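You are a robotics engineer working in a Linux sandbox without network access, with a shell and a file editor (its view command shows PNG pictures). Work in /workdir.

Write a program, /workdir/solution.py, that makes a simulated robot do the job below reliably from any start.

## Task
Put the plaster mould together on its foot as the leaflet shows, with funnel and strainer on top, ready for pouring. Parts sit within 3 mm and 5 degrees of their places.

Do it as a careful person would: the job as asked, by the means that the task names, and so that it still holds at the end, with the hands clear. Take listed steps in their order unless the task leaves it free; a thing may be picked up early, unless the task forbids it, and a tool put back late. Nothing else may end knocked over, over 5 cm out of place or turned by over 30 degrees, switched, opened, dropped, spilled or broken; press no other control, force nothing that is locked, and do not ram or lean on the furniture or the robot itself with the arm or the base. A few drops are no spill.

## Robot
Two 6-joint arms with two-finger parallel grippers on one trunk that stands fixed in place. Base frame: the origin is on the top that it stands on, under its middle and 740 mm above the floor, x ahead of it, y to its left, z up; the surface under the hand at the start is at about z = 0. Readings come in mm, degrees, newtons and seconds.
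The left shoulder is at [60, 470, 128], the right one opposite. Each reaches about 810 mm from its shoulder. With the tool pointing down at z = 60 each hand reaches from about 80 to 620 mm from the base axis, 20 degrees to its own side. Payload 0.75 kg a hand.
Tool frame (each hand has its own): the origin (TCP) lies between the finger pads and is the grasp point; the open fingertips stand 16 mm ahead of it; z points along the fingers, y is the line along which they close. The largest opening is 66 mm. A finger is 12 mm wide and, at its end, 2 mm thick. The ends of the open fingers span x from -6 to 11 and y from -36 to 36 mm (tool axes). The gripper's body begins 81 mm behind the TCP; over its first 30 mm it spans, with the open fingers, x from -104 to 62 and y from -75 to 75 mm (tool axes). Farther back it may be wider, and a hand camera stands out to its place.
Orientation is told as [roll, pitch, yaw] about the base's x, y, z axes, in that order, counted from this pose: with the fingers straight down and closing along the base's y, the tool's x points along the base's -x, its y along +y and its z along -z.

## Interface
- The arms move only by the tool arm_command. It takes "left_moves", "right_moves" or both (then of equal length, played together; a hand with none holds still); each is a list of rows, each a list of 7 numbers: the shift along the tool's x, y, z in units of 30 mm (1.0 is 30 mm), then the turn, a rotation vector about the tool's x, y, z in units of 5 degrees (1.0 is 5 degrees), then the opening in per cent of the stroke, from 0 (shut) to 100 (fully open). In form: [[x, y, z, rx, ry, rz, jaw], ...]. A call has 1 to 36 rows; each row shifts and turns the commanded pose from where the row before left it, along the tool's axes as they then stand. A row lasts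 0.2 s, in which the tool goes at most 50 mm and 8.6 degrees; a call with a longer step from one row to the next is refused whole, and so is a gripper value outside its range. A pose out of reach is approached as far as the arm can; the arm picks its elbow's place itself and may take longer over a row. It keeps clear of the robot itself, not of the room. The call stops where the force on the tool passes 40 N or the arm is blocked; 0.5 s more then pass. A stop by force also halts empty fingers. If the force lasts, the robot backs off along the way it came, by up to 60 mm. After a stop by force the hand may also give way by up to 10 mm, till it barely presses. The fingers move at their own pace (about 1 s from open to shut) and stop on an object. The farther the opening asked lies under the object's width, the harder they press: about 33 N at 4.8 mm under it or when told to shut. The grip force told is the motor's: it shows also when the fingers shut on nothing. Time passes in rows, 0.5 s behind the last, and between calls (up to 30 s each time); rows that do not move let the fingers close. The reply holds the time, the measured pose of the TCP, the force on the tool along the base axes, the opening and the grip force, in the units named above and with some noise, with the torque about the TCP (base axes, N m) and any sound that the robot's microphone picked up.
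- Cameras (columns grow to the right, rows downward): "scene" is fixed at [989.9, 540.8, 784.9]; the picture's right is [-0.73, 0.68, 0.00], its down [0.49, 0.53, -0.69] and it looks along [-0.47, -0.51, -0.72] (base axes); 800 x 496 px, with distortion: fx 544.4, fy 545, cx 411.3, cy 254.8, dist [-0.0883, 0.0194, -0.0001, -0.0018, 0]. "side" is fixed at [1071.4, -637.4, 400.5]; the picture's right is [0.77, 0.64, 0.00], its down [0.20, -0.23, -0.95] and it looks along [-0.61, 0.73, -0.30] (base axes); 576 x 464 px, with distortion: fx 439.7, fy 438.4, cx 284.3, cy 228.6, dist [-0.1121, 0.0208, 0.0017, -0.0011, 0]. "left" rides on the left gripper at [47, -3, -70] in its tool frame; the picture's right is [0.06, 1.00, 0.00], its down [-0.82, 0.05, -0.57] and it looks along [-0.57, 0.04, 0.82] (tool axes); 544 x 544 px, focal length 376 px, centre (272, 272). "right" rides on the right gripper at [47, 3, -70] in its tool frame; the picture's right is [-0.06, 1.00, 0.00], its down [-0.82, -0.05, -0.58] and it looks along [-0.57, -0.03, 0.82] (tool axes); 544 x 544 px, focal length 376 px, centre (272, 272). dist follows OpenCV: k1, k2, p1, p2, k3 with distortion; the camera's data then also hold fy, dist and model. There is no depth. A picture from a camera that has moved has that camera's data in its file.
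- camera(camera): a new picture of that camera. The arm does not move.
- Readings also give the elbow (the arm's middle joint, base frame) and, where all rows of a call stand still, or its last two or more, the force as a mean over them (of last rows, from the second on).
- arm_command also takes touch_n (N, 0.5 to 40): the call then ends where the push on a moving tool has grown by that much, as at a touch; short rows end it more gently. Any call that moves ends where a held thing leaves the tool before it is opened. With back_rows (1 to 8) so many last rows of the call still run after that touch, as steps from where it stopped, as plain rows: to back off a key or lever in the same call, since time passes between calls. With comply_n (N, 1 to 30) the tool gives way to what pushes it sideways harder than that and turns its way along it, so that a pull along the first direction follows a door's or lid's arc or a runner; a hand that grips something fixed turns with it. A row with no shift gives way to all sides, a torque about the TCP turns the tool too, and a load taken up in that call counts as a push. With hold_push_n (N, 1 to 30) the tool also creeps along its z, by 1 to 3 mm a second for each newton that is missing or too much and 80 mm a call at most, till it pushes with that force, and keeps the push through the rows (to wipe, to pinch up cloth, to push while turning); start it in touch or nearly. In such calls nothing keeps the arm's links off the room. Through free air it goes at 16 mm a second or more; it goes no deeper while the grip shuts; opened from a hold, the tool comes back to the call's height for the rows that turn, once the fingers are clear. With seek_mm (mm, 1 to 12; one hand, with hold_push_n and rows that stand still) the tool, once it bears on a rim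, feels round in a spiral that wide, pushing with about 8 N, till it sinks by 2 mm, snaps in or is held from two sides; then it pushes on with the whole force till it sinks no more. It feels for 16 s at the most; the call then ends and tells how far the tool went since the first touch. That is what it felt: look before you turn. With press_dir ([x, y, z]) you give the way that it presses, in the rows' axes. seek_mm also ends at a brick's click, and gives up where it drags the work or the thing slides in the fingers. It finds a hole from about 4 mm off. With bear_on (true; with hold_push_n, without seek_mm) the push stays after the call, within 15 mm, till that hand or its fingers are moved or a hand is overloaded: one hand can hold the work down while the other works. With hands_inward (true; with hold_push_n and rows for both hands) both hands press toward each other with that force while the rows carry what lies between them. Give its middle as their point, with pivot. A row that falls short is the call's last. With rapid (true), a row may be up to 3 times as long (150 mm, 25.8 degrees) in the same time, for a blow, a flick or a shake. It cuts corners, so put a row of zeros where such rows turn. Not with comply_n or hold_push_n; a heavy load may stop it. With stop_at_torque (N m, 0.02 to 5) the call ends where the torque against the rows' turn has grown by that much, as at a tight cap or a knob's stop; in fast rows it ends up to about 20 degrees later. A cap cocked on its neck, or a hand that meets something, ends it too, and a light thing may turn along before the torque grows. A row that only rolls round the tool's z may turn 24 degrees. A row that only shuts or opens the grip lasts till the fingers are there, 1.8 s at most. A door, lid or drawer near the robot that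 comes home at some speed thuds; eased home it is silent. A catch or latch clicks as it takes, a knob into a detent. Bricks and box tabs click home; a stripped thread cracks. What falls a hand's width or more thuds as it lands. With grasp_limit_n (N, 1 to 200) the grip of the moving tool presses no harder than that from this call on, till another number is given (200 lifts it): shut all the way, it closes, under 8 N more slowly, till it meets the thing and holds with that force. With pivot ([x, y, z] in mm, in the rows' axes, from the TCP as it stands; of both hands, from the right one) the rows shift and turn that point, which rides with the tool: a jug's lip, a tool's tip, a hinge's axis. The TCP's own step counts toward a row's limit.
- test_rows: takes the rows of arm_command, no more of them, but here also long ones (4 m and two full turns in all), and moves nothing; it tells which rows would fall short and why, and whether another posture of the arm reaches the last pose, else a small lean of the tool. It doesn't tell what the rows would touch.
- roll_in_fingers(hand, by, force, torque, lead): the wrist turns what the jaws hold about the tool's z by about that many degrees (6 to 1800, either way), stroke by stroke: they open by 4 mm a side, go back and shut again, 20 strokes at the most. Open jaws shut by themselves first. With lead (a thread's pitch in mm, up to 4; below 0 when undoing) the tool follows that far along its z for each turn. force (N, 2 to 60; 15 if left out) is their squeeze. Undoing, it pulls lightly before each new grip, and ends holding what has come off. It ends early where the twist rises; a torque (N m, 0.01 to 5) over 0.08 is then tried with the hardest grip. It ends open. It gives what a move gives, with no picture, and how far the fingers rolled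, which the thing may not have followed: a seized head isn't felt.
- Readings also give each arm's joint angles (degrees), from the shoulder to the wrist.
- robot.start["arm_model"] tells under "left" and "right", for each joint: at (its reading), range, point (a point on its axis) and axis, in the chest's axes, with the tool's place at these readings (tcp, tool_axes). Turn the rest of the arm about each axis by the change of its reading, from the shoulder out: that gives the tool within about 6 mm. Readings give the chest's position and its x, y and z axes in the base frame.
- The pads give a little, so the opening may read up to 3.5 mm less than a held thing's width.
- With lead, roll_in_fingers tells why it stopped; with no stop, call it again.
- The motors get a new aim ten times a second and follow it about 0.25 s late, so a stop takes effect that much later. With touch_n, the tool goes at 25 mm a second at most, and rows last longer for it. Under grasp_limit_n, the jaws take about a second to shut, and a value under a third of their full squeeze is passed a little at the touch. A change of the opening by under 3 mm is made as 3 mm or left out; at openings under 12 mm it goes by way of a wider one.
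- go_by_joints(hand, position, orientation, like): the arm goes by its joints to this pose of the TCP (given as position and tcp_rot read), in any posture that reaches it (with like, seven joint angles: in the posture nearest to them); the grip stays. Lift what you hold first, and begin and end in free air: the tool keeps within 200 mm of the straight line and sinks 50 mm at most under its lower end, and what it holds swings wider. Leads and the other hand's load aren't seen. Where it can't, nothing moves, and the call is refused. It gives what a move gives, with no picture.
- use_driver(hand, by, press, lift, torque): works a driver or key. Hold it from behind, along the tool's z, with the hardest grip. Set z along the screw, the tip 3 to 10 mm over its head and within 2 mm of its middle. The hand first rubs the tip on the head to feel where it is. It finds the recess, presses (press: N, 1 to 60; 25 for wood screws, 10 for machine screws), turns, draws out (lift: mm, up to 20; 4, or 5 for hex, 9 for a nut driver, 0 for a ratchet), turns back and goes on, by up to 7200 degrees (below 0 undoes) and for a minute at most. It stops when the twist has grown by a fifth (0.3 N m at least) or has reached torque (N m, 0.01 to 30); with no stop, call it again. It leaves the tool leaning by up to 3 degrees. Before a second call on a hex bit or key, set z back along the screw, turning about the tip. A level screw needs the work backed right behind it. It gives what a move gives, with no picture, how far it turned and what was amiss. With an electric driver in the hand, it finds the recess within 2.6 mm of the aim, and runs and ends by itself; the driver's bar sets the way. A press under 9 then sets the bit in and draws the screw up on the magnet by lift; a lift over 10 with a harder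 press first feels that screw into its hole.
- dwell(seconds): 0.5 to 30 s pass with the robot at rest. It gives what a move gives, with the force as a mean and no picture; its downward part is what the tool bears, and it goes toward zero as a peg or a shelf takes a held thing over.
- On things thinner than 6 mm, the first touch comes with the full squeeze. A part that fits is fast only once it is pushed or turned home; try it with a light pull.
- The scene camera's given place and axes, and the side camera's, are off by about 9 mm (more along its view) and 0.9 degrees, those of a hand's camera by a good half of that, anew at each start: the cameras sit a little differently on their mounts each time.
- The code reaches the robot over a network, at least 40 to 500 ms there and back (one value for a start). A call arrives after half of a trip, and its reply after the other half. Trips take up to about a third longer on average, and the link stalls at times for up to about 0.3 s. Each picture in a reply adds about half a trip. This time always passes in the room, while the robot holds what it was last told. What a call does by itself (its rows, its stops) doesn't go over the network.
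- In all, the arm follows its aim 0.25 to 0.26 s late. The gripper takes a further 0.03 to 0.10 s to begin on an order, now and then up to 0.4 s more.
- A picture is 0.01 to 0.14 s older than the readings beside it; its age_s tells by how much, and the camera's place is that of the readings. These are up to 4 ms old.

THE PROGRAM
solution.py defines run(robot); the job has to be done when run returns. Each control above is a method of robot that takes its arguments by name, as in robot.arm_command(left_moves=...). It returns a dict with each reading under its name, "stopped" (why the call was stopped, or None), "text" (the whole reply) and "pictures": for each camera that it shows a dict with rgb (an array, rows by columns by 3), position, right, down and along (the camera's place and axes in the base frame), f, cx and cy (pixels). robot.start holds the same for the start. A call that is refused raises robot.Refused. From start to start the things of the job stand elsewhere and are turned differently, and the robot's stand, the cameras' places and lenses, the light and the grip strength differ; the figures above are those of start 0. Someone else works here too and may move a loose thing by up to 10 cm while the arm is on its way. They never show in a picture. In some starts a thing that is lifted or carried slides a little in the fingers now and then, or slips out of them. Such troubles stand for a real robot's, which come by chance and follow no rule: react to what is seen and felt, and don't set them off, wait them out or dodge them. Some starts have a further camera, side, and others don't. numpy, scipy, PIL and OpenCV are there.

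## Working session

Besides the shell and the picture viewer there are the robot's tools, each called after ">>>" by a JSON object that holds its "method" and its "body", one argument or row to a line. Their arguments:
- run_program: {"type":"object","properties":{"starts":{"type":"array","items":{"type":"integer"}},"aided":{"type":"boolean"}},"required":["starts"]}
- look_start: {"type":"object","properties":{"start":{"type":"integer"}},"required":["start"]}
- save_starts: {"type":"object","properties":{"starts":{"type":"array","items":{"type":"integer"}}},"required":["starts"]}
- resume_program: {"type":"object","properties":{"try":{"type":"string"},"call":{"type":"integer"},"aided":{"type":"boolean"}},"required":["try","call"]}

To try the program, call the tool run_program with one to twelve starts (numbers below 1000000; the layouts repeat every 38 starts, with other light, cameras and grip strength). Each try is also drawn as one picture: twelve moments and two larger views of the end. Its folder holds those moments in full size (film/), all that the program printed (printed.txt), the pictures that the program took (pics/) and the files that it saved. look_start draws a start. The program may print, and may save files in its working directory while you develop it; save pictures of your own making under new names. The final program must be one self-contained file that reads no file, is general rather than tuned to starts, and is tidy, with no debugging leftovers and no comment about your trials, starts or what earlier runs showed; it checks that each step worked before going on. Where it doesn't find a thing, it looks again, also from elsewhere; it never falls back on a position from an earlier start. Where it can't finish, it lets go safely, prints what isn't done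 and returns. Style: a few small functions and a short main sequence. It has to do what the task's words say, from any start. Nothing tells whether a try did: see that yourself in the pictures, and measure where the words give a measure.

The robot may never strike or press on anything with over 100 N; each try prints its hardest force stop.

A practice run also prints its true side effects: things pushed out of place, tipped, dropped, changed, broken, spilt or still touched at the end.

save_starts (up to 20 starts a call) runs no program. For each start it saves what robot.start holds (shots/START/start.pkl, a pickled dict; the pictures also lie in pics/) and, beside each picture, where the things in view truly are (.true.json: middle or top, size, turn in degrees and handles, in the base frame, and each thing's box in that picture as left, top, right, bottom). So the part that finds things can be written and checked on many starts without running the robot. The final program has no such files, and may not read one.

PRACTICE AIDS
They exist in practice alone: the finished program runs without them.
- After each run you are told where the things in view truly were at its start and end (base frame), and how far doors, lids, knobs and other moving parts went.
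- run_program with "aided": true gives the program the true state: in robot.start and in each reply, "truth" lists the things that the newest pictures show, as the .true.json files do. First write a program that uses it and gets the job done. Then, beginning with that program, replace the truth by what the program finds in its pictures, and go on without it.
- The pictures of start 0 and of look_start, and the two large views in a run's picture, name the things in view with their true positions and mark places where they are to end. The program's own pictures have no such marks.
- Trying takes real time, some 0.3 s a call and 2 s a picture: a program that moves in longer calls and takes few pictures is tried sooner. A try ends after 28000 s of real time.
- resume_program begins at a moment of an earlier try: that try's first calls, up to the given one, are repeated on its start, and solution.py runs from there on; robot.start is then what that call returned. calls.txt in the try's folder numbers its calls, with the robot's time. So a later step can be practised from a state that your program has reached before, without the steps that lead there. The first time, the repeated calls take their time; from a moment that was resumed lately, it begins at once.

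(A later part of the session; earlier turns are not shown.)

View /workdir/v/leaf0.png

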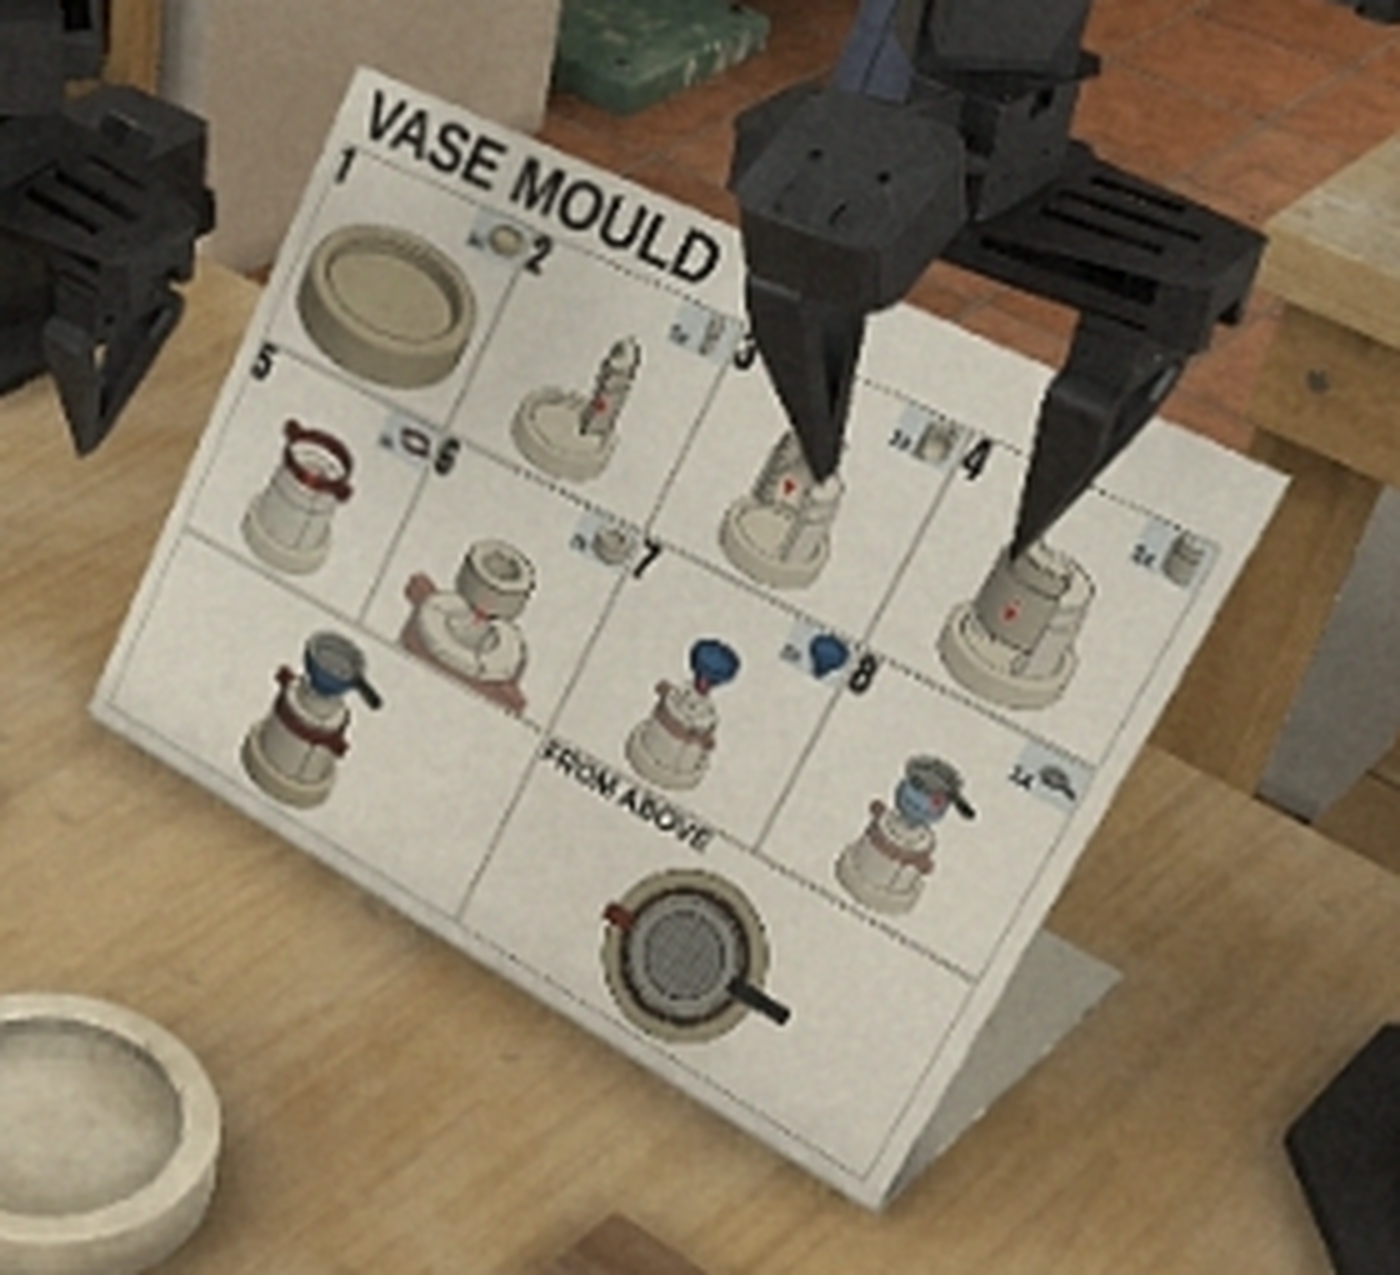

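View /workdir/v/m1.png

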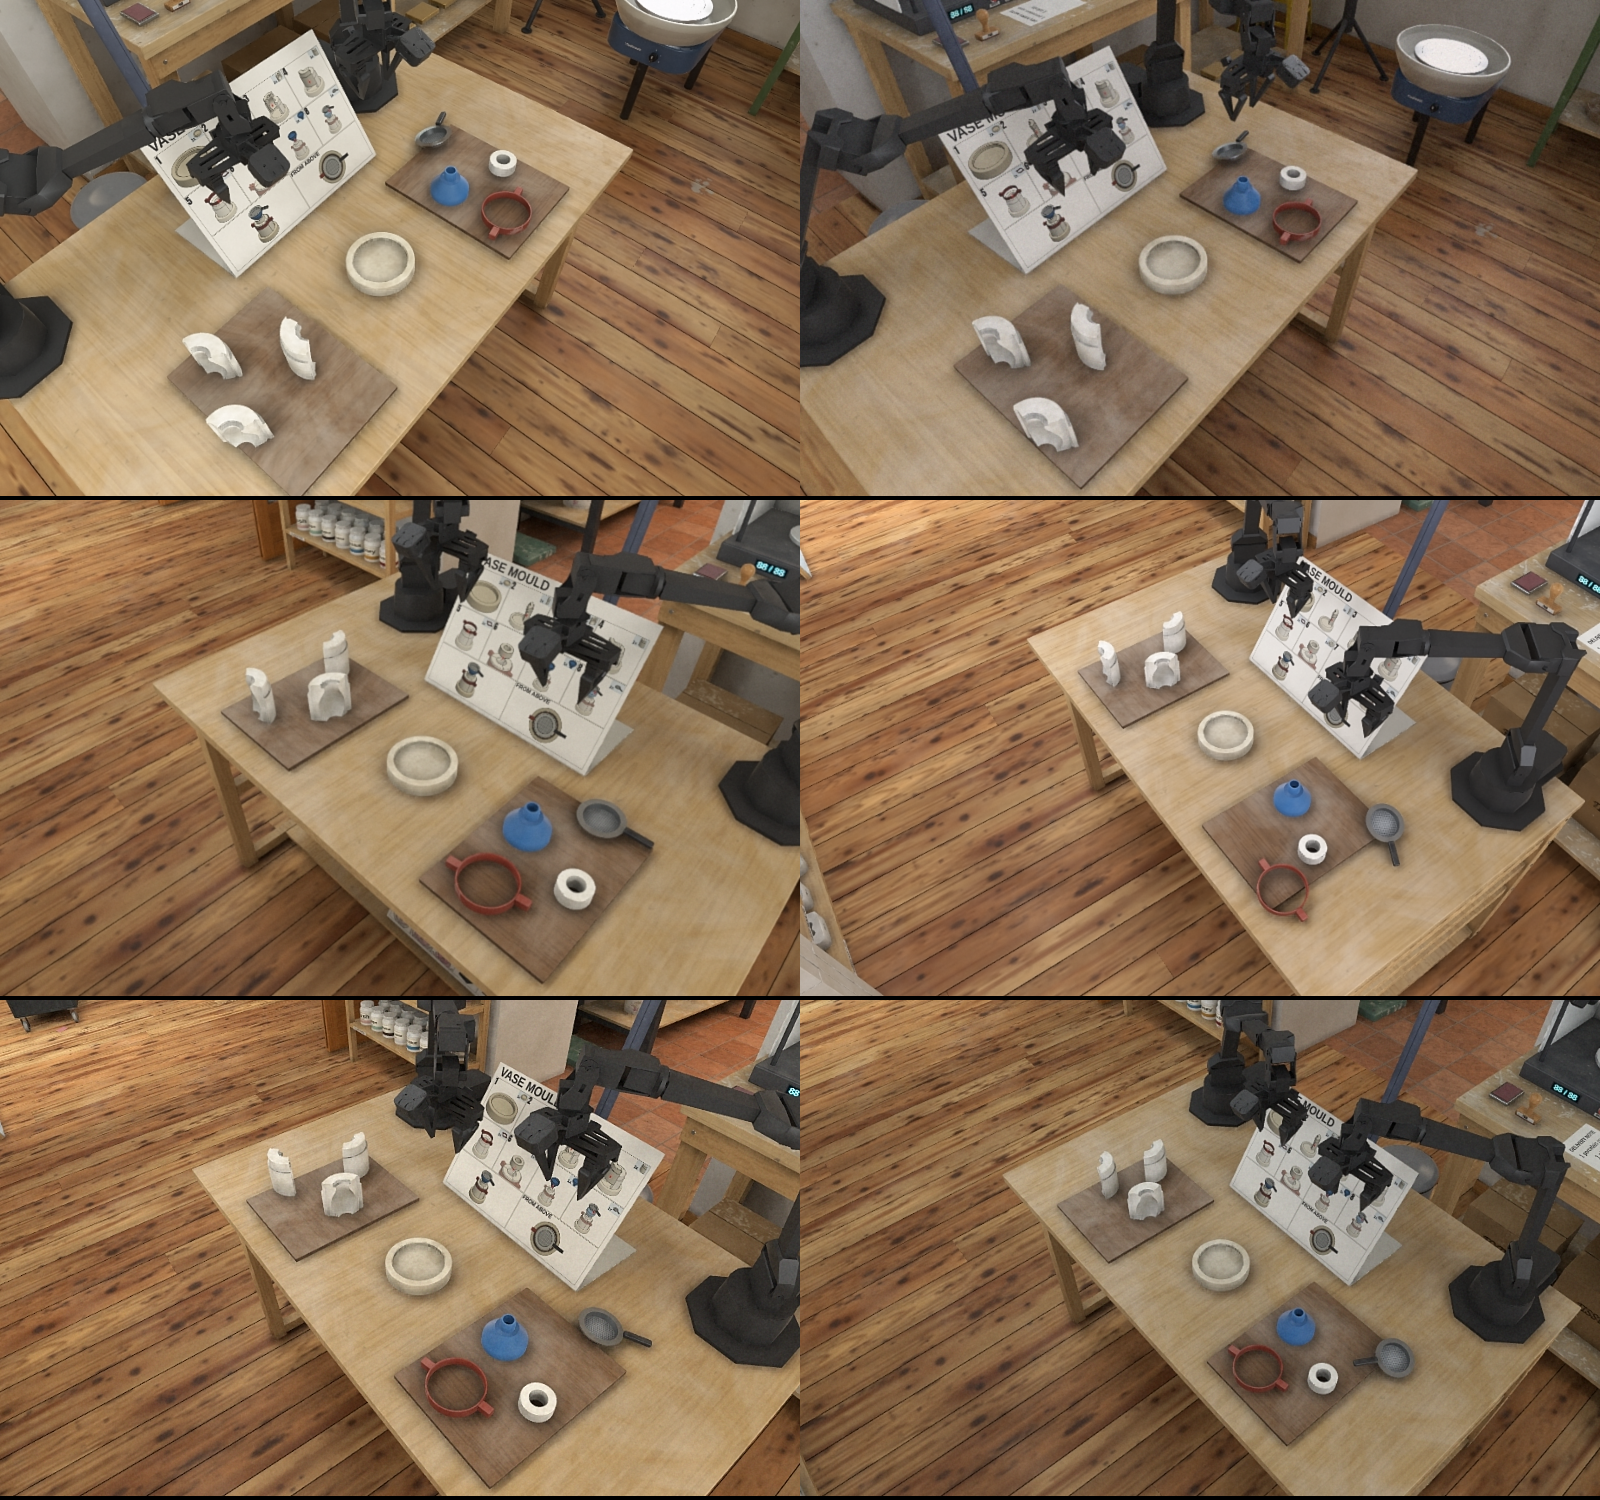

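```bash
cd /workdir && cat > truth.py <<'E'
import json,os,pickle
def truth(s):
    T={}
    for c in ['scene','side','left','right']:
        f=f'/workdir/shots/{s}/pics/000_{c}.true.json'
        if os.path.exists(f):
            for t in json.load(open(f))['things']:
                T.setdefault((t['name'],tuple(t['centre'])),t)
    return list(T.values())
def start(s): return pickle.load(open(f'/workdir/shots/{s}/start.pkl','rb'))
E
python3 -c "
from truth import *
for s in range(27,38):
    st=start(s)
    print(s,list(st['pictures']), ' | '.join(f\"{t['name'].split()[-1]} {[int(x) for x in t['centre']]} {int(t['yaw'])} {t['tilt']}\" for t in truth(s) if 'board' not in t['name']))
for s in range(38):
    st=start(s); p=st['pictures']['scene']
    print(s,len(st['pictures']),p['position'],p['along'],p['f'],p['rgb'].shape,st['left_position'],st['right_position'],st['chest position'])
"
```

```text
27 ['scene', 'right', 'left', 'side'] foot [470, -10, 15] 90 0 | wall [563, -413, 55] -165 0 | wall [497, -249, 55] -170 0 | wall [394, -347, 55] 50 0 | hoop [590, 245, 19] 100 0 | collar [510, 350, 25] 90 0 | funnel [460, 225, 42] 180 180 | strainer [342, 355, 21] 93 0 | leaflet [160, 3, 133] 89 0
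28 ['scene', 'right', 'left', 'side'] foot [472, -13, 15] 91 0 | wall [522, -387, 55] 50 0 | wall [497, -249, 55] -170 0 | wall [394, -347, 55] 50 0 | hoop [590, 245, 19] 100 0 | collar [510, 350, 25] 90 0 | funnel [460, 225, 42] 180 180 | strainer [325, 351, 19] 75 12 | leaflet [172, -3, 133] 93 0
29 ['scene', 'right', 'left', 'side'] foot [470, -10, 15] 90 0 | wall [614, -414, 55] -170 0 | wall [497, -249, 55] -170 0 | wall [394, -347, 55] 50 0 | hoop [590, 245, 19] 100 0 | collar [510, 350, 25] 90 0 | funnel [460, 225, 42] 180 180 | strainer [346, 417, 17] 107 14 | leaflet [190, -10, 133] 90 0
30 ['scene', 'right', 'left', 'side'] foot [470, 40, 15] 90 0 | wall [557, -359, 55] 19 0 | wall [497, -199, 55] -170 0 | wall [394, -297, 55] 50 0 | hoop [590, 295, 19] 100 0 | collar [510, 400, 25] 90 0 | funnel [460, 275, 42] 180 180 | strainer [368, 436, 21] -70 0 | leaflet [188, 45, 133] 90 0
31 ['scene', 'right', 'left', 'side'] foot [470, -10, 15] 90 0 | wall [567, -483, 20] 1 89 | wall [497, -249, 55] -170 0 | wall [394, -347, 55] 50 0 | hoop [590, 245, 19] 100 0 | collar [510, 350, 25] 90 0 | funnel [460, 225, 42] 180 180 | strainer [314, 394, 16] 71 12 | leaflet [190, -10, 133] 90 0
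32 ['scene', 'right', 'left', 'side'] foot [470, -10, 15] 90 0 | wall [567, -404, 55] 109 0 | wall [497, -249, 55] -170 0 | wall [394, -347, 55] 50 0 | hoop [590, 245, 19] 100 0 | collar [510, 350, 25] 90 0 | funnel [460, 225, 42] 180 180 | strainer [343, 344, 21] 77 0 | leaflet [174, -8, 133] 91 0
33 ['scene', 'right', 'left', 'side'] foot [470, -10, 15] 90 0 | wall [538, -394, 55] -155 0 | wall [497, -249, 55] -170 0 | wall [394, -347, 55] 50 0 | hoop [597, 252, 19] 101 0 | collar [515, 356, 25] 91 0 | funnel [467, 230, 42] -179 180 | strainer [368, 399, 21] -117 11 | leaflet [177, -9, 133] 91 0
34 ['scene', 'right', 'left', 'side'] foot [470, 40, 15] 90 0 | wall [544, -427, 20] -31 89 | wall [497, -199, 55] -170 0 | wall [394, -297, 55] 50 0 | hoop [590, 295, 19] 100 0 | collar [510, 400, 25] 90 0 | funnel [460, 275, 42] 180 180 | strainer [370, 452, 21] 48 0 | leaflet [190, 40, 133] 90 0
35 ['scene', 'right', 'left', 'side'] foot [470, 90, 15] 90 0 | wall [591, -252, 55] 105 0 | wall [497, -292, 55] 3 0 | wall [394, -247, 55] 50 0 | hoop [590, 345, 19] 100 0 | collar [510, 450, 25] 90 0 | funnel [460, 325, 42] 180 180 | strainer [301, 454, 13] -134 12 | leaflet [190, 90, 133] 90 0
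36 ['scene', 'right', 'left', 'side'] foot [470, 40, 15] 90 0 | wall [505, -348, 55] 155 0 | wall [497, -199, 55] -170 0 | wall [394, -297, 55] 50 0 | hoop [632, 379, 19] 71 0 | collar [510, 400, 25] 90 0 | funnel [460, 275, 42] 180 180 | strainer [336, 461, 17] 149 20 | leaflet [172, 58, 133] 87 0
37 ['scene', 'right', 'left', 'side'] foot [470, -60, 15] 90 0 | wall [594, -441, 55] 128 0 | wall [497, -299, 55] -170 0 | wall [394, -397, 55] 50 0 | hoop [590, 195, 19] 100 0 | collar [510, 300, 25] 90 0 | funnel [460, 175, 42] 180 180 | strainer [373, 313, 21] 69 0 | leaflet [169, -54, 133] 90 0
0 4 [989.9 540.8 784.9] [-0.4748 -0.5058 -0.7203] 544.4 (496, 800, 3) [276.0, 221.8, 315.3] [335.5, -107.8, 216.8] [0.2, 0.0, 128.0]
1 4 [ 915.4 -357.3  906.8] [-0.3718  0.4527 -0.8104] 566.6 (496, 800, 3) [336.1, 248.3, 276.0] [287.7, -27.1, 215.6] [-0.1, -0.0, 128.1]
2 4 [ 980.9 -494.8  804.8] [-0.4401  0.5322 -0.7232] 558.4 (496, 800, 3) [427.1, 309.2, 217.6] [348.7, -53.4, 215.4] [-0.0, 0.0, 128.1]
3 4 [1021.   451.8  766.3] [-0.5175 -0.501  -0.6937] 564.4 (496, 800, 3) [333.4, 112.9, 216.5] [315.9, -158.2, 279.2] [0.0, -0.0, 128.0]
4 4 [1027.4  770.5 1142.7] [-0.3616 -0.5125 -0.7788] 630.3 (496, 800, 3) [337.2, 245.5, 217.7] [276.9, -78.7, 268.5] [-0.0, -0.0, 128.1]
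5 4 [919.4 558.2 795.1] [-0.4241 -0.5449 -0.7233] 536.7 (496, 800, 3) [309.4, 170.7, 261.2] [340.2, -93.6, 216.4] [0.1, -0.0, 128.0]
6 4 [1073.   668.8 1154.9] [-0.4066 -0.4811 -0.7767] 630.3 (496, 800, 3) [305.5, 177.4, 277.0] [280.5, -69.9, 270.2] [0.0, 0.0, 128.1]
7 4 [ 976.8 -512.2  818.5] [-0.4495  0.5169 -0.7286] 587.1 (496, 800, 3) [355.6, 218.6, 242.5] [276.7, -82.0, 257.8] [-0.1, -0.1, 128.2]
8 4 [978.3 587.  771.6] [-0.4631 -0.5681 -0.6803] 566.3 (496, 800, 3) [313.0, 164.4, 261.3] [343.3, -80.3, 241.3] [0.0, -0.0, 128.0]
9 4 [ 798.2 -687.6  757.7] [-0.2692  0.6743 -0.6876] 540.8 (496, 800, 3) [310.4, 168.3, 259.3] [332.3, -118.0, 241.0] [0.1, 0.1, 128.0]
10 4 [1122.5  568.6  697.5] [-0.6204 -0.5184 -0.5885] 630.3 (496, 800, 3) [374.9, 183.0, 217.1] [333.6, -114.4, 216.1] [-0.0, 0.1, 128.0]
11 4 [ 943.7 -493.6  888.2] [-0.3925  0.4327 -0.8116] 531.9 (496, 800, 3) [371.5, 188.9, 216.9] [323.2, -141.6, 240.3] [0.0, 0.1, 128.1]
12 4 [955.5 361.5 909. ] [-0.4175 -0.357  -0.8356] 537.6 (496, 800, 3) [371.7, 189.1, 216.8] [331.7, -118.8, 249.5] [0.0, 0.1, 128.0]
13 4 [1043.8 -889.8 1522.7] [-0.2785  0.4964 -0.8222] 630.3 (496, 800, 3) [320.2, 147.5, 238.8] [280.0, -71.1, 274.3] [-0.0, 0.0, 127.9]
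14 4 [940.3 344.4 905.2] [-0.4108 -0.3464 -0.8434] 523.4 (496, 800, 3) [324.1, 137.6, 217.2] [263.4, -116.9, 274.1] [0.1, -0.1, 128.0]
15 4 [1011.5  539.7  775.7] [-0.4763 -0.4874 -0.7319] 482.7 (496, 800, 3) [341.1, 241.0, 244.4] [280.9, -62.4, 216.5] [-0.0, -0.0, 128.0]
16 4 [1039.8 -611.8  803.6] [-0.4536  0.5217 -0.7225] 569.9 (496, 800, 3) [372.8, 186.3, 217.2] [280.0, -71.6, 264.3] [0.1, 0.0, 128.0]
17 4 [1024.2 -762.6 1068.5] [-0.3665  0.5715 -0.7342] 630.3 (496, 800, 3) [357.5, 214.8, 217.7] [341.4, -88.5, 216.4] [0.1, -0.0, 128.1]
18 4 [855.5 775.4 800.3] [-0.3414 -0.6466 -0.6822] 510.7 (496, 800, 3) [275.2, 222.9, 308.3] [342.8, -82.3, 216.2] [-0.1, -0.0, 128.1]
19 4 [888.9 440.  952.8] [-0.3053 -0.3755 -0.8751] 451.7 (496, 800, 3) [318.2, 151.5, 247.4] [341.2, -88.9, 215.9] [0.0, -0.0, 127.9]
20 4 [1043.1 -572.4  726.8] [-0.5159  0.5695 -0.6399] 600.0 (496, 800, 3) [322.2, 144.4, 275.8] [336.9, -104.5, 216.4] [0.1, -0.0, 128.1]
21 4 [ 980.  -686.3  641.9] [-0.4566  0.6696 -0.5858] 555.6 (496, 800, 3) [316.4, 156.0, 259.2] [332.5, -116.9, 216.8] [0.1, -0.2, 128.2]
22 4 [ 961.7 -674.2  684.1] [-0.4401  0.6596 -0.6093] 580.4 (496, 800, 3) [325.9, 135.5, 264.7] [327.8, -130.4, 217.3] [-0.1, 0.1, 128.1]
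23 4 [1038.9 -532.9  806.2] [-0.4624  0.5338 -0.708 ] 580.0 (496, 800, 3) [396.1, 266.6, 217.5] [338.7, -96.3, 216.3] [-0.0, 0.0, 128.0]
24 4 [1042.6 -440.9  780.7] [-0.5252  0.5014 -0.6876] 621.8 (496, 800, 3) [421.0, 331.4, 217.6] [343.9, -79.4, 216.0] [-0.1, 0.2, 128.0]
25 4 [1209.1 -978.2 1389.1] [-0.3905  0.5366 -0.748 ] 630.3 (496, 800, 3) [319.7, 150.0, 260.8] [326.4, -133.4, 216.9] [-0.1, 0.1, 128.0]
26 4 [ 680.3 -538.5  863.2] [-0.1333  0.5934 -0.7938] 492.0 (496, 800, 3) [277.3, 220.6, 306.5] [282.6, -56.4, 240.8] [0.1, -0.1, 128.0]
27 4 [ 746.2 -624.4  857.8] [-0.1935  0.5822 -0.7896] 491.4 (496, 800, 3) [324.7, 137.4, 256.1] [327.6, -130.1, 262.4] [0.0, 0.0, 128.1]
28 4 [ 874.1 -573.7  835.9] [-0.3362  0.5644 -0.754 ] 546.0 (496, 800, 3) [321.8, 144.9, 264.0] [280.9, -64.2, 258.3] [-0.2, 0.1, 127.9]
29 4 [1010.7  587.   814.4] [-0.5029 -0.5194 -0.6909] 599.2 (496, 800, 3) [308.4, 171.6, 286.2] [342.6, -82.9, 216.2] [0.0, 0.4, 127.9]
30 4 [1100.1 -448.3 1243.1] [-0.4049  0.356  -0.8422] 630.3 (496, 800, 3) [376.9, 243.3, 217.6] [343.8, -79.5, 216.0] [-0.0, 0.0, 127.9]
31 4 [1082.1  545.8  785.2] [-0.5711 -0.483  -0.6637] 624.4 (496, 800, 3) [407.4, 259.5, 217.3] [340.1, -93.3, 216.5] [-0.0, -0.0, 128.1]
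32 4 [1120.9 -595.8  632.7] [-0.5956  0.5914 -0.5436] 630.3 (496, 800, 3) [362.8, 205.9, 217.4] [336.5, -103.8, 216.5] [0.1, -0.1, 128.0]
33 4 [ 878.1  763.4 1018.9] [-0.2923 -0.5913 -0.7516] 628.9 (496, 800, 3) [303.7, 738.8, 207.7] [272.8, -94.2, 270.8] [-0.0, -0.0, 127.9]
34 4 [1181.3 -710.2 1120.3] [-0.446   0.5054 -0.7387] 630.3 (496, 800, 3) [370.7, 293.2, 240.8] [341.0, -89.6, 216.3] [-0.0, 0.1, 128.1]
35 4 [900.8 685.4 789.8] [-0.3986 -0.5936 -0.6991] 502.2 (496, 800, 3) [351.8, 224.6, 238.2] [286.2, -36.9, 257.6] [-0.0, -0.0, 128.0]
36 4 [1087.4  850.   883.3] [-0.564  -0.4926 -0.6627] 580.1 (496, 800, 3) [268.8, 767.4, 231.3] [338.2, -100.2, 216.6] [0.1, 0.0, 127.9]
37 4 [ 915.2 -693.4 1219.5] [-0.265   0.4618 -0.8465] 630.3 (496, 800, 3) [336.5, 104.0, 216.7] [362.5, -205.2, 218.1] [0.1, -0.1, 128.0]
```

>>> {"method": "look_start", "body": {
  "start": 16
}}

```text
time: 0.0
left_position: [372.8, 186.3, 217.2]
left_tcp_rot: [0.6, 0.7, -0.3]
left_contact_force: [0.5, 0.0, -1.0]
left_ft_torque: [-0.02, -0.01, -0.02]
left_width: 65.9
left_grip_force: 0.0
left_joint angles: [42.2, 13.0, 0.0, 75.1, 0.0, 92.8, 41.8]
left_elbow: [152.9, 386.1, 407.1]
right_position: [280.0, -71.6, 264.3]
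right_tcp_rot: [-0.8, 0.5, 0.1]
right_contact_force: [-0.3, -0.7, -0.3]
right_ft_torque: [0.03, -0.02, -0.02]
right_width: 65.9
right_grip_force: 0.2
right_joint angles: [61.1, 22.5, 0.0, 51.7, 0.0, 106.8, 60.9]
right_elbow: [141.9, -321.1, 382.0]
chest position: [0.1, 0.0, 128.0]
chest axes: [[1.0, -0.0004, 0.0], [0.0004, 1.0, 0.0], [0.0, 0.0, 1.0]]
pictures: runs/003_start16/pics/000_scene.png, runs/003_start16/pics/000_right.png, runs/003_start16/pics/000_left.png, runs/003_start16/pics/000_side.png
```

View /workdir/runs/003_start16/pics/000_scene.png

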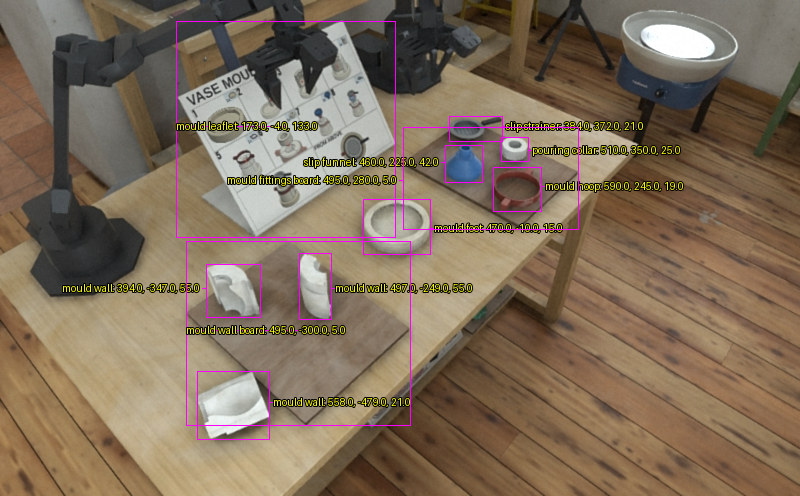

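```bash
cd /workdir && mkdir -p dev && cat > dev/explib.py <<'E'
import numpy as np, pickle, time
from scipy.spatial.transform import Rotation as Rot
R0=np.diag([-1.,1.,-1.])
def rpy2R(r): return Rot.from_euler('xyz',r,degrees=True).as_matrix()@R0
def R2rpy(R): return Rot.from_matrix(R@R0).as_euler('xyz',degrees=True)
LOG=[]
def slim(r):
    return {k:v for k,v in r.items()}
class Arm:
    def __init__(s,robot,side):
        s.robot=robot; s.side=side; s.r=robot.start; s.jaw=100
        s.cp=s.p.copy(); s.cR=s.R.copy()
    @property
    def p(s): return np.array(s.r[s.side+'_position'],float)
    @property
    def R(s): return rpy2R(s.r[s.side+'_tcp_rot'])
    def rows(s,p0,Ra,p,R,step=40,turn=7.5):
        rv=Rot.from_matrix(Ra.T@R).as_rotvec(degrees=True)
        n=int(max(1,np.ceil(np.linalg.norm(p-p0)/step),np.ceil(np.linalg.norm(rv)/turn)))
        out=[];Rc=Ra
        dR=Rot.from_rotvec(rv/n,degrees=True).as_matrix()
        for i in range(n):
            out.append([*(Rc.T@(p-p0)/n/30),*(rv/n/5),s.jaw]); Rc=Rc@dR
        return [[float(x) for x in r] for r in out]
    def go(s,p,R,base='cmd',**kw):
        p=np.array(p,float)
        rows=s.rows(s.cp,s.cR,p,R) if base=='cmd' else s.rows(s.p,s.R,p,R)
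        for i in range(0,len(rows),36):
            s.r=s.robot.arm_command(**{s.side+'_moves':rows[i:i+36]},**kw)
        s.cp=p;s.cR=R
        print(s.side,'go',p.round(1),R2rpy(R).round(1),'->',s.p,s.r[s.side+'_tcp_rot'],s.r[s.side+'_contact_force'],s.r['stopped'],list(s.r.get('pictures',{})), s.r['time'])
        return s.r
    def look(s,tag,cam=None):
        r=s.robot.camera(camera=cam or s.side)
        LOG.append((tag,r))
        return r
def save(): pickle.dump(LOG,open('log.pkl','wb'))
CAM={'left':(np.array([47,-3,-70.]),np.array([[0.06,1,0],[-0.82,0.05,-0.57],[-0.57,0.04,0.82]]).T),
     'right':(np.array([47,3,-70.]),np.array([[-0.06,1,0],[-0.82,-0.05,-0.58],[-0.57,-0.03,0.82]]).T)}
def aim(side,target,dist,rpy):
    R=rpy2R(rpy); c,A=CAM[side]
    return np.array(target,float)-R@A[:,2]*dist-R@c,R
E
cat > dev/e1.py <<'E'
def run(robot):
    L=Arm(robot,'left');Rr=Arm(robot,'right')
    r=L.go(L.p+[60,40,0],rpy2R([0,0,0]))
    print(r['text']); print(r.keys())
    r=L.look('l0'); print(r['text']); print(r.keys())
    L.go(L.cp,L.cR); L.go(L.cp,L.cR)
    Rr.go([400,-250,300],rpy2R([0,0,0]))
    L.jaw=100
    # leaflet
    for i,(y,z,d) in enumerate([(66,140,330),(170,190,190),(66,190,190),(-40,190,190),(140,80,190),(0,80,190)]):
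        x=250-z*0.65
        p,R=aim('left',[x,y,z],d,[0,-10,180 if False else 0])
        R=rpy2R([0,80,0]); p,R=aim('left',[x,y,z],d,[0,75,0])
        print(robot.test_rows(left_moves=L.rows(L.cp,L.cR,p,R))['text'][:300])
        L.go(p,R); L.look('leaf%d'%i)
    L.go([400,250,300],rpy2R([0,0,0]))
    save()
E
cat > b.sh <<'E'
#!/bin/bash
cat "$@" > /workdir/solution.py
E
chmod +x b.sh; ./b.sh dev/explib.py dev/e1.py; python3 -c "
import sys; sys.path.insert(0,'dev')
from explib import *
print(aim('left',[159,66,140],330,[0,75,0]), rpy2R([0,75,0])@CAM['left'][1])
print(aim('left',[198,66,80],190,[0,75,0]))
"
```

```text
(array([316.24535349,  55.8       , 328.21123454]), array([[-0.25881905,  0.        , -0.96592583],
       [ 0.        ,  1.        ,  0.        ],
       [ 0.96592583,  0.        , -0.25881905]])) [[-0.01552914  0.76280934 -0.64453232]
 [ 1.          0.05        0.04      ]
 [ 0.05795555 -0.64453232 -0.76280934]]
(array([265.01082843,  61.4       , 161.41792722]), array([[-0.25881905,  0.        , -0.96592583],
       [ 0.        ,  1.        ,  0.        ],
       [ 0.96592583,  0.        , -0.25881905]]))
```

>>> {"method": "run_program", "body": {
  "starts": [0],
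  "aided": true
}}

```text
start 0: the program ran to its end; ended at 24 s after 24 calls; force stops 0; side effects: none; picture: runs/004_start0/film.png
truly, at the start (base frame, mm): mould foot middle [470.0, 40.0, 15.0], turned 90.0 degrees; mould wall middle [586.0, -317.0, 55.0], turned -174.0 degrees; mould wall middle [497.0, -199.0, 55.0], turned -170.0 degrees; mould wall middle [394.0, -297.0, 55.0], turned 50.0 degrees; mould hoop middle [590.0, 295.0, 19.0], turned 100.0 degrees; pouring collar middle [510.0, 400.0, 25.0], turned 90.0 degrees; slip funnel middle [460.0, 275.0, 42.0], turned 180.0 degrees; slip strainer middle [380.0, 391.0, 21.0], turned -11.0 degrees; mould leaflet middle [164.0, 66.0, 133.0], turned 91.0 degrees; mould wall board middle [495.0, -250.0, 5.0], turned 90.0 degrees; mould fittings board middle [495.0, 330.0, 5.0], turned 90.0 degrees
truly, at the end (base frame, mm): mould foot middle [470.0, 40.0, 15.0], turned 90.0 degrees; mould wall middle [586.0, -317.0, 55.0], turned -174.0 degrees; mould wall middle [497.0, -199.0, 55.0], turned -170.0 degrees; mould wall middle [394.0, -297.0, 55.0], turned 50.0 degrees; mould hoop middle [590.0, 295.0, 19.0], turned 100.0 degrees; pouring collar middle [510.0, 400.0, 25.0], turned 90.0 degrees; slip funnel middle [460.0, 275.0, 42.0], turned 180.0 degrees; slip strainer middle [380.0, 391.0, 21.0], turned -11.0 degrees; mould wall board middle [495.0, -250.0, 5.0], turned 90.0 degrees; mould fittings board middle [495.0, 330.0, 5.0], turned 90.0 degrees; mould leaflet middle [164.0, 66.0, 133.0], turned 91.0 degrees
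: 66.1
left_grip_force: 0.1
left_joint angles: [37.2, -0.4, 0.0, 73.3, -0.1, 107.2, 37.4]
left_elbow: [106.1, 434.9, 427.9]
right_position: [335.6, -107.7, 216.8]
right_tcp_rot: [-0.7, 0.5, 0.2]
right_contact_force: [-0.6, -1.5, -1.6]
right_ft_torque: [0.22, -0.08, 0.03]
right_width: 66.1
right_grip_force: 0.1
right_joint angles: [52.7, 20.2, 0.0, 64.6, 0.0, 96.1, 52.5]
right_elbow: [156.0, -343.0, 389.0]
left joints allow a turn about the tool's z of: [210.0, -130.0]
chest position: [0.2, 0.0, 128.0]
chest axes: [[1.0, 0.0, 0.0], [0.0, 1.0, 0.0], [0.0, 0.0, 1.0]]
dict_keys(['stopped', 'text', 'time', 'left_position', 'left_tcp_rot', 'left_contact_force', 'left_ft_torque', 'left_width', 'left_grip_force', 'left_joint angles', 'left_elbow', 'right_position', 'right_tcp_rot', 'right_contact_force', 'right_ft_torque', 'right_width', 'right_grip_force', 'right_joint angles', 'right_elbow', "left joints allow a turn about the tool's z of", 'chest position', 'chest axes', 'truth', 'pictures'])
taken
dict_keys(['stopped', 'text', 'taken', 'truth', 'pictures'])
left go [336.  261.8 315.3] [0. 0. 0.] -> [334.4 262.1 317.5] [0.0, -0.1, 0.2] [-6.2, 5.1, -6.0] None [] 2.8
left go [336.  261.8 315.3] [0. 0. 0.] -> [334.5 262.  317.6] [0.0, -0.1, 0.2] [-5.1, 5.1, -6.1] None [] 3.8
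right go [ 400. -250.  300.] [0. 0. 0.] -> [ 401.6 -249.9  290.5] [-0.3, 0.9, -0.1] [1.6, 2.2, -5.5] None [] 5.6
left hand would fall short: row 3, 4, 5, 6, 7, 8, 9, 10, 11 (row 3: joint 5 at its end (1 is at the shoulder); short by 5.0 mm and 2.0 degrees; no clear posture reaches the last pose from here)
left go [316.2  55.8 328.2] [ 0. 75.  0.] -> [329.6 210.7 318.3] [-0.2, 19.0, 0.1] [-10.3, 6.8, -8.9] None [] 7.6
every row is in reach
left go [193.5 165.4 271.4] [ 0. 75.  0.] -> [311.3 315.7 180.9] [-0.2, 20.1, -0.1] [9.2, -4.4, 0.6] None [] 10.5
every row is in reach
left go [193.5  61.4 271.4] [ 0. 75.  0.] -> [308.  215.  183.6] [-0.3, 19.1, -0.2] [-8.0, 5.9, -2.8] None [] 12.8
every row is in reach
left go [193.5 -44.6 271.4] [ 0. 75.  0.] -> [308.  109.5 184.3] [-0.1, 18.8, 0.1] [-7.5, 9.0, -3.8] None [] 15.1
every row is in reach
left go [265.  135.4 161.4] [ 0. 75.  0.] -> [439.8 291.1 182.8] [-0.6, 19.2, 0.3] [-11.7, 4.6, -4.0] None [] 18.0
every row is in reach
left go [265.   -4.6 161.4] [ 0. 75.  0.] -> [440.8 148.5 179.6] [-0.1, 19.3, 0.1] [-14.2, 9.1, -3.9] None [] 20.6
left go [400. 250. 300.] [0. 0. 0.] -> [401.2 402.7 368.1] [-1.0, -55.2, 1.2] [5.4, -2.5, 5.9] None [] 24.1
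```

```bash
cd /workdir && ls runs/004_start0 runs/004_start0/pics && cat runs/004_start0/calls.txt | cut -c1-200 | head -12; head -22 runs/004_start0/printed.txt; python3 -c "
from truth import *
import numpy as np
for s in [0,1,33,36]:
  m=start(s)['arm_model']
  for side in ['left','right']:
    a=m[side]; P=np.array(a['point']); print(s,side,a['at'],np.linalg.norm(np.diff(np.vstack([P,a['tcp']]),axis=0),axis=1).round(1), start(s)[side+'_tcp_rot'])
"
```

```text
runs/004_start0:
calls.txt
film
film.png
log.pkl
pics
printed.txt
solution.py

runs/004_start0/pics:
000_left.json
000_left.png
000_right.json
000_right.png
000_scene.json
000_scene.png
000_side.json
000_side.png
002_left.json
002_left.png
009_left.json
009_left.png
012_left.json
012_left.png
016_left.json
016_left.png
019_left.json
019_left.png
023_left.json
023_left.png
026_left.json
026_left.png
1 1.2 s arm_command
2 1.6 s camera
3 2.8 s arm_command
4 3.8 s arm_command
5 5.6 s arm_command
6 6.1 s test_rows
7 7.6 s arm_command
8 8.0 s camera
9 8.5 s test_rows
10 10.5 s arm_command
11 10.9 s camera
12 11.3 s test_rows
left go [336.  261.8 315.3] [0. 0. 0.] -> [334.1 262.3 317.2] [0.0, -0.1, 0.3] [-6.6, 5.7, -7.1] None [] 1.2
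time: 1.2
left_position: [334.1, 262.3, 317.2]
left_tcp_rot: [0.0, -0.1, 0.3]
left_contact_force: [-6.6, 5.7, -7.1]
left_ft_torque: [-0.14, -0.27, 0.02]
left_width: 66.1
left_grip_force: 0.1
left_joint angles: [37.2, -0.4, 0.0, 73.3, -0.1, 107.2, 37.4]
left_elbow: [106.1, 434.9, 427.9]
right_position: [335.6, -107.7, 216.8]
right_tcp_rot: [-0.7, 0.5, 0.2]
right_contact_force: [-0.6, -1.5, -1.6]
right_ft_torque: [0.22, -0.08, 0.03]
right_width: 66.1
right_grip_force: 0.1
right_joint angles: [52.7, 20.2, 0.0, 64.6, 0.0, 96.1, 52.5]
right_elbow: [156.0, -343.0, 389.0]
left joints allow a turn about the tool's z of: [210.0, -130.0]
chest position: [0.2, 0.0, 128.0]
chest axes: [[1.0, 0.0, 0.0], [0.0, 1.0, 0.0], [0.0, 0.0, 1.0]]
dict_keys(['stopped', 'text', 'time', 'left_position', 'left_tcp_rot', 'left_contact_force', 'left_ft_torque', 'left_width', 'left_grip_force', 'left_joint angles', 'left_elbow', 'right_position', 'right_tcp_rot', 'right_contact_force', 'right_ft_torque', 'right_width', 'right_grip_force', 'right_joint angles', 'right_elbow', "left joints allow a turn about the tool's z of", 'chest position', 'chest axes', 'truth', 'pictures'])
0 left [48.98, -3.03, 0.0, 76.67, 0.01, 107.08, 48.8] [ 48.    0.  305.9 200.  100.  104.8  95. ] [0.5, 0.4, -0.2]
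0 right [52.74, 20.17, 0.0, 64.57, 0.0, 96.08, 52.47] [ 48.    0.  305.9 200.  100.  104.8  95. ] [-0.7, 0.5, 0.2]
1 left [38.77, 0.2, 0.0, 80.64, -0.02, 99.95, 38.53] [ 48.    0.  305.9 200.1 100.  104.8  95. ] [0.5, 0.6, -0.2]
1 right [62.81, 31.75, 0.0, 46.01, 0.04, 103.27, 62.57] [ 48.    0.  305.8 200.  100.  104.7  95. ] [-0.9, 0.5, 0.2]
33 left [-47.82, 1.79, 0.0, 91.82, -0.09, 87.97, -47.7] [ 48.    0.  305.9 200.   99.9 104.7  94.9] [-1.1, 1.1, 0.1]
33 right [60.48, 16.77, 0.0, 59.27, 0.01, 104.77, 60.22] [ 48.    0.  305.9 200.  100.1 104.8  95. ] [-0.7, 0.4, 0.2]
36 left [-54.93, 1.83, 0.0, 87.22, -0.1, 92.63, -54.75] [ 48.    0.  305.9 200.  100.  104.7  95. ] [-1.3, 1.0, 0.2]
36 right [53.08, 22.01, 0.0, 61.77, -0.04, 97.1, 52.94] [ 48.    0.  305.8 200.  100.  104.7  95. ] [-0.7, 0.4, 0.1]
```

```bash
cd /workdir && cat >> dev/explib.py <<'E'
def Rz(a): a=np.radians(a);c,s=np.cos(a),np.sin(a); return np.array([[c,-s,0],[s,c,0],[0,0,1.]])
def Ry(a): a=np.radians(a);c,s=np.cos(a),np.sin(a); return np.array([[c,0,s],[0,1.,0],[-s,0,c]])
def Rx(a): a=np.radians(a);c,s=np.cos(a),np.sin(a); return np.array([[1.,0,0],[0,c,-s],[0,s,c]])
LO=np.array([-175,-104,2,-175,-105,-175.]);HI=np.array([175,70,178,175,126,175.])
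def fk(side,q):
    g=1 if side=='right' else -1
    A=Rz(g*q[0])@Ry(q[1]); p=np.array([60,-470*g,128.])+A@[60,0,300]
    A=A@Ry(q[2]); p=p+A@[0,0,300.]
    A=A@Rz(g*q[3])@Ry(q[4])@Rz(g*q[5])
    return p+A[:,2]*199.8,A
def ik(side,p,R,flip=False):
    g=1 if side=='right' else -1
    w=np.array(p)-R[:,2]*199.8-[60,-470*g,128.]
    az=np.degrees(np.arctan2(w[1],w[0])); r=np.hypot(w[0],w[1]); d=np.linalg.norm(w)
    a,b=np.hypot(60,300),300.
    if d>=a+b: return None
    A=np.degrees(np.arccos((a*a+d*d-b*b)/(2*a*d))); B=np.degrees(np.arccos((b*b+d*d-a*a)/(2*b*d)))
    t=np.degrees(np.arctan2(r,w[2])); q2=t-A-11.31; q23=t+B
    M=(Rz(az)@Ry(q23)).T@R
    s=-1 if flip else 1
    q5=s*np.degrees(np.arccos(np.clip(M[2,2],-1,1))); q4=np.degrees(np.arctan2(s*M[1,2],s*M[0,2])); q6=np.degrees(np.arctan2(s*M[2,1],-s*M[2,0]))
    return np.array([g*az,q2,q23-q2,g*q4,q5,g*q6])
def margin(q): return -99 if q is None else min((q-LO).min(),(HI-q).min())
def campose(side,eye,target,roll=0):
    "tool pose with the camera at eye looking at target; roll 0 = fingers hang below the view axis"
    c,A=CAM[side]; U,_,V=np.linalg.svd(A); A=U@V
    z=np.array(target,float)-eye; z/=np.linalg.norm(z)
    x=np.cross([0,0,1.],z); x/=np.linalg.norm(x); y=np.cross(z,x)
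    C=np.column_stack([x,y,z])@Rz(roll); R=C@A.T
    return np.array(eye)-R@c,R
def path_ok(side,p0,Ra,p1,Rb):
    rv=Rot.from_matrix(Ra.T@Rb).as_rotvec(); m=99; last=None
    for t in np.linspace(0,1,25):
        q=ik(side,p0+(p1-p0)*t,Ra@Rot.from_rotvec(rv*t).as_matrix()); m=min(m,margin(q))
        if q is not None and last is not None and abs(q-last).max()>60: m=-50
        last=q
    return m
E
cat > dev/t.py <<'E'
import sys; sys.path.insert(0,'dev')
from explib import *
print(fk('left',[48.98,-3.03,76.67,0.01,107.08,48.8])[0], ik('left',[276.0, 221.8, 315.3],rpy2R([0.5, 0.4, -0.2])))
print(ik('right',[335.5, -107.8, 216.8],rpy2R([-0.7, 0.5, 0.2])))
n=np.array([0.75,0,0.66])
for y,z,d in [(66,140,330),(170,190,190),(66,190,190),(-40,190,190),(140,80,190),(0,80,190)]:
    t=np.array([258-z*0.69,y,z]); p,R=campose('left',t+n*d,t); print(p.round(),R2rpy(R).round(),ik('left',p,R).round())
E
python3 dev/t.py
```

```text
[276.16813608 221.4514593  315.4694046 ] [ 4.89853979e+01 -3.16878175e+00  7.68628911e+01 -2.98474255e-02
  1.06945561e+02  4.87751125e+01]
[ 5.27548929e+01  2.00732092e+01  6.46875378e+01 -2.88198481e-02
  9.60990001e+01  5.25489915e+01]Traceback (most recent call last):
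  File "/workdir/dev/t.py", line 7, in <module>
    t=np.array([258-z*0.69,y,z]); p,R=campose('left',t+n*d,t); print(p.round(),R2rpy(R).round(),ik('left',p,R).round())
                                                                                                ^^^^^^^^^^^^^^^^^^^^
AttributeError: 'NoneType' object has no attribute 'round'
```

```bash
cd /workdir && cat >> dev/explib.py <<'E'
def goj(arm,q1):
    "joint-interpolated path by rows"
    q0=ik(arm.side,arm.cp,arm.cR); q1=np.array(q1,float)
    n=1
    while True:
        P=[fk(arm.side,q0+(q1-q0)*t) for t in np.linspace(0,1,n+1)]
        if all(np.linalg.norm(a[0]-b[0])<38 and np.degrees(Rot.from_matrix(a[1].T@b[1]).magnitude())<7.4 for a,b in zip(P,P[1:])): break
        n+=1
    rows=[];p0,Ra=arm.cp,arm.cR
    for p,R in P[1:]:
        rows+=arm.rows(p0,Ra,p,R,45,8.4); p0,Ra=p,R
    for i in range(0,len(rows),36):
        arm.r=arm.robot.arm_command(**{arm.side+'_moves':rows[i:i+36]})
    arm.cp,arm.cR=P[-1]
    print(arm.side,'goj',arm.cp.round(1),R2rpy(arm.cR).round(1),'->',arm.p,arm.r[arm.side+'_tcp_rot'],arm.r[arm.side+'_contact_force'],arm.r['stopped'], arm.r['time'])
def bestview(side,t,n,d,qprev=None,minz=120):
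    n=np.array(n,float);n/=np.linalg.norm(n);best=None
    for roll in range(-180,180,10):
        p,R=campose(side,np.array(t)+n*d,t,roll); q=ik(side,p,R)
        if margin(q)<3: continue
        low=min((p+R@[x,y,-81])[2] for x in(-104,62) for y in(-75,75))
        if low<minz: continue
        c=-min(margin(q),20)+abs(q[3])*.1+abs(q[5])*.03+R[2,2]*10
        if best is None or c<best[0]: best=(c,p,R,q,roll)
    return best
def view(arm,tag,t,n,d,minz=120):
    b=bestview(arm.side,t,n,d,minz=minz)
    if b is None: print('no view',tag); return
    goj(arm,b[3]); r=arm.look(tag); r['read']=arm.r
E
cat > dev/e1.py <<'E'
def run(robot):
    L=Arm(robot,'left');Rr=Arm(robot,'right')
    Rr.go([380,-330,260],rpy2R([0,0,0]))
    L.go([380,260,300],rpy2R([0,0,0]))
    for i,(y,z,d,a) in enumerate([(66,120,260,L),(170,190,170,L),(170,110,170,L),(150,50,150,L),(66,190,170,L),(66,110,170,L)]):
        view(a,'leaf%d'%i,[258-z*0.69,y,z],[0.7,0.15,0.7],d,60)
    L.go(L.cp+[50,100,0],L.cR)
    goj(L,ik('left',[400,330,280],rpy2R([0,0,0])))
    for i,(y,z,d,a) in enumerate([(-50,190,170,Rr),(-50,110,170,Rr),(-20,50,150,Rr)]):
        view(a,'leafr%d'%i,[258-z*0.69,y,z],[0.7,-0.15,0.7],d,60)
    Rr.go(Rr.cp+[50,-100,0],Rr.cR)
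    goj(Rr,ik('right',[400,-330,280],rpy2R([0,0,0])))
    save()
E
cat > dev/t.py <<'E'
import sys; sys.path.insert(0,'dev')
from explib import *
for y,z,d,a in [(66,120,260,'left'),(170,190,170,'left'),(170,110,170,'left'),(150,50,150,'left'),(66,190,170,'left'),(66,110,170,'left'),(-50,190,170,'right'),(-50,110,170,'right'),(-20,50,150,'right')]:
    b=bestview(a,[258-z*0.69,y,z],[0.7,0.15 if a=='left' else -.15,0.7],d,minz=60)
    print(b and (b[1].round(),R2rpy(b[2]).round(),b[3].round(),b[4]))
E
python3 dev/t.py; ./b.sh dev/explib.py dev/e1.py
```

```text
(array([299.,  93., 242.]), array([   1.,  -11., -172.]), array([  53.,   22.,   58.,   10.,  105., -116.]), 0)
(array([188., 183., 249.]), array([  -7.,  -11., -163.]), array([  60.,   -3.,   91.,    9.,  101., -102.]), -10)
(array([243., 183., 169.]), array([ -14.,  -10., -155.]), array([  54.,    7.,   94.,    6.,   94., -103.]), -20)
(array([270., 161.,  95.]), array([ -21.,   -8., -147.]), array([ 53.,  21.,  89.,   6.,  91., -96.]), -30)
(array([188.,  79., 249.]), array([  -7.,  -11., -163.]), array([ 67.,  16.,  66.,  10., 106., -94.]), -10)
(array([243.,  79., 169.]), array([ -14.,  -10., -155.]), array([ 61.,  25.,  68.,   9., 102., -94.]), -20)
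(array([188., -63., 249.]), array([ -1., -11., 171.]), array([  68.,   15.,   67.,   11.,  100., -102.]), 0)
(array([243., -63., 169.]), array([ 14.,  -9., 155.]), array([ 62.,  28.,  63.,   9., 103., -93.]), 20)
(array([270., -30.,  95.]), array([ 14.,  -9., 155.]), array([ 61.,  40.,  57.,   8.,  98., -95.]), 20)
```

```bash
cd /workdir && sed -i 's/(150,50,150,L)/(150,50,185,L)/; s/(-20,50,150,Rr)/(-20,50,185,Rr)/' dev/e1.py && ./b.sh dev/explib.py dev/e1.py
```

```text
(no output)
```

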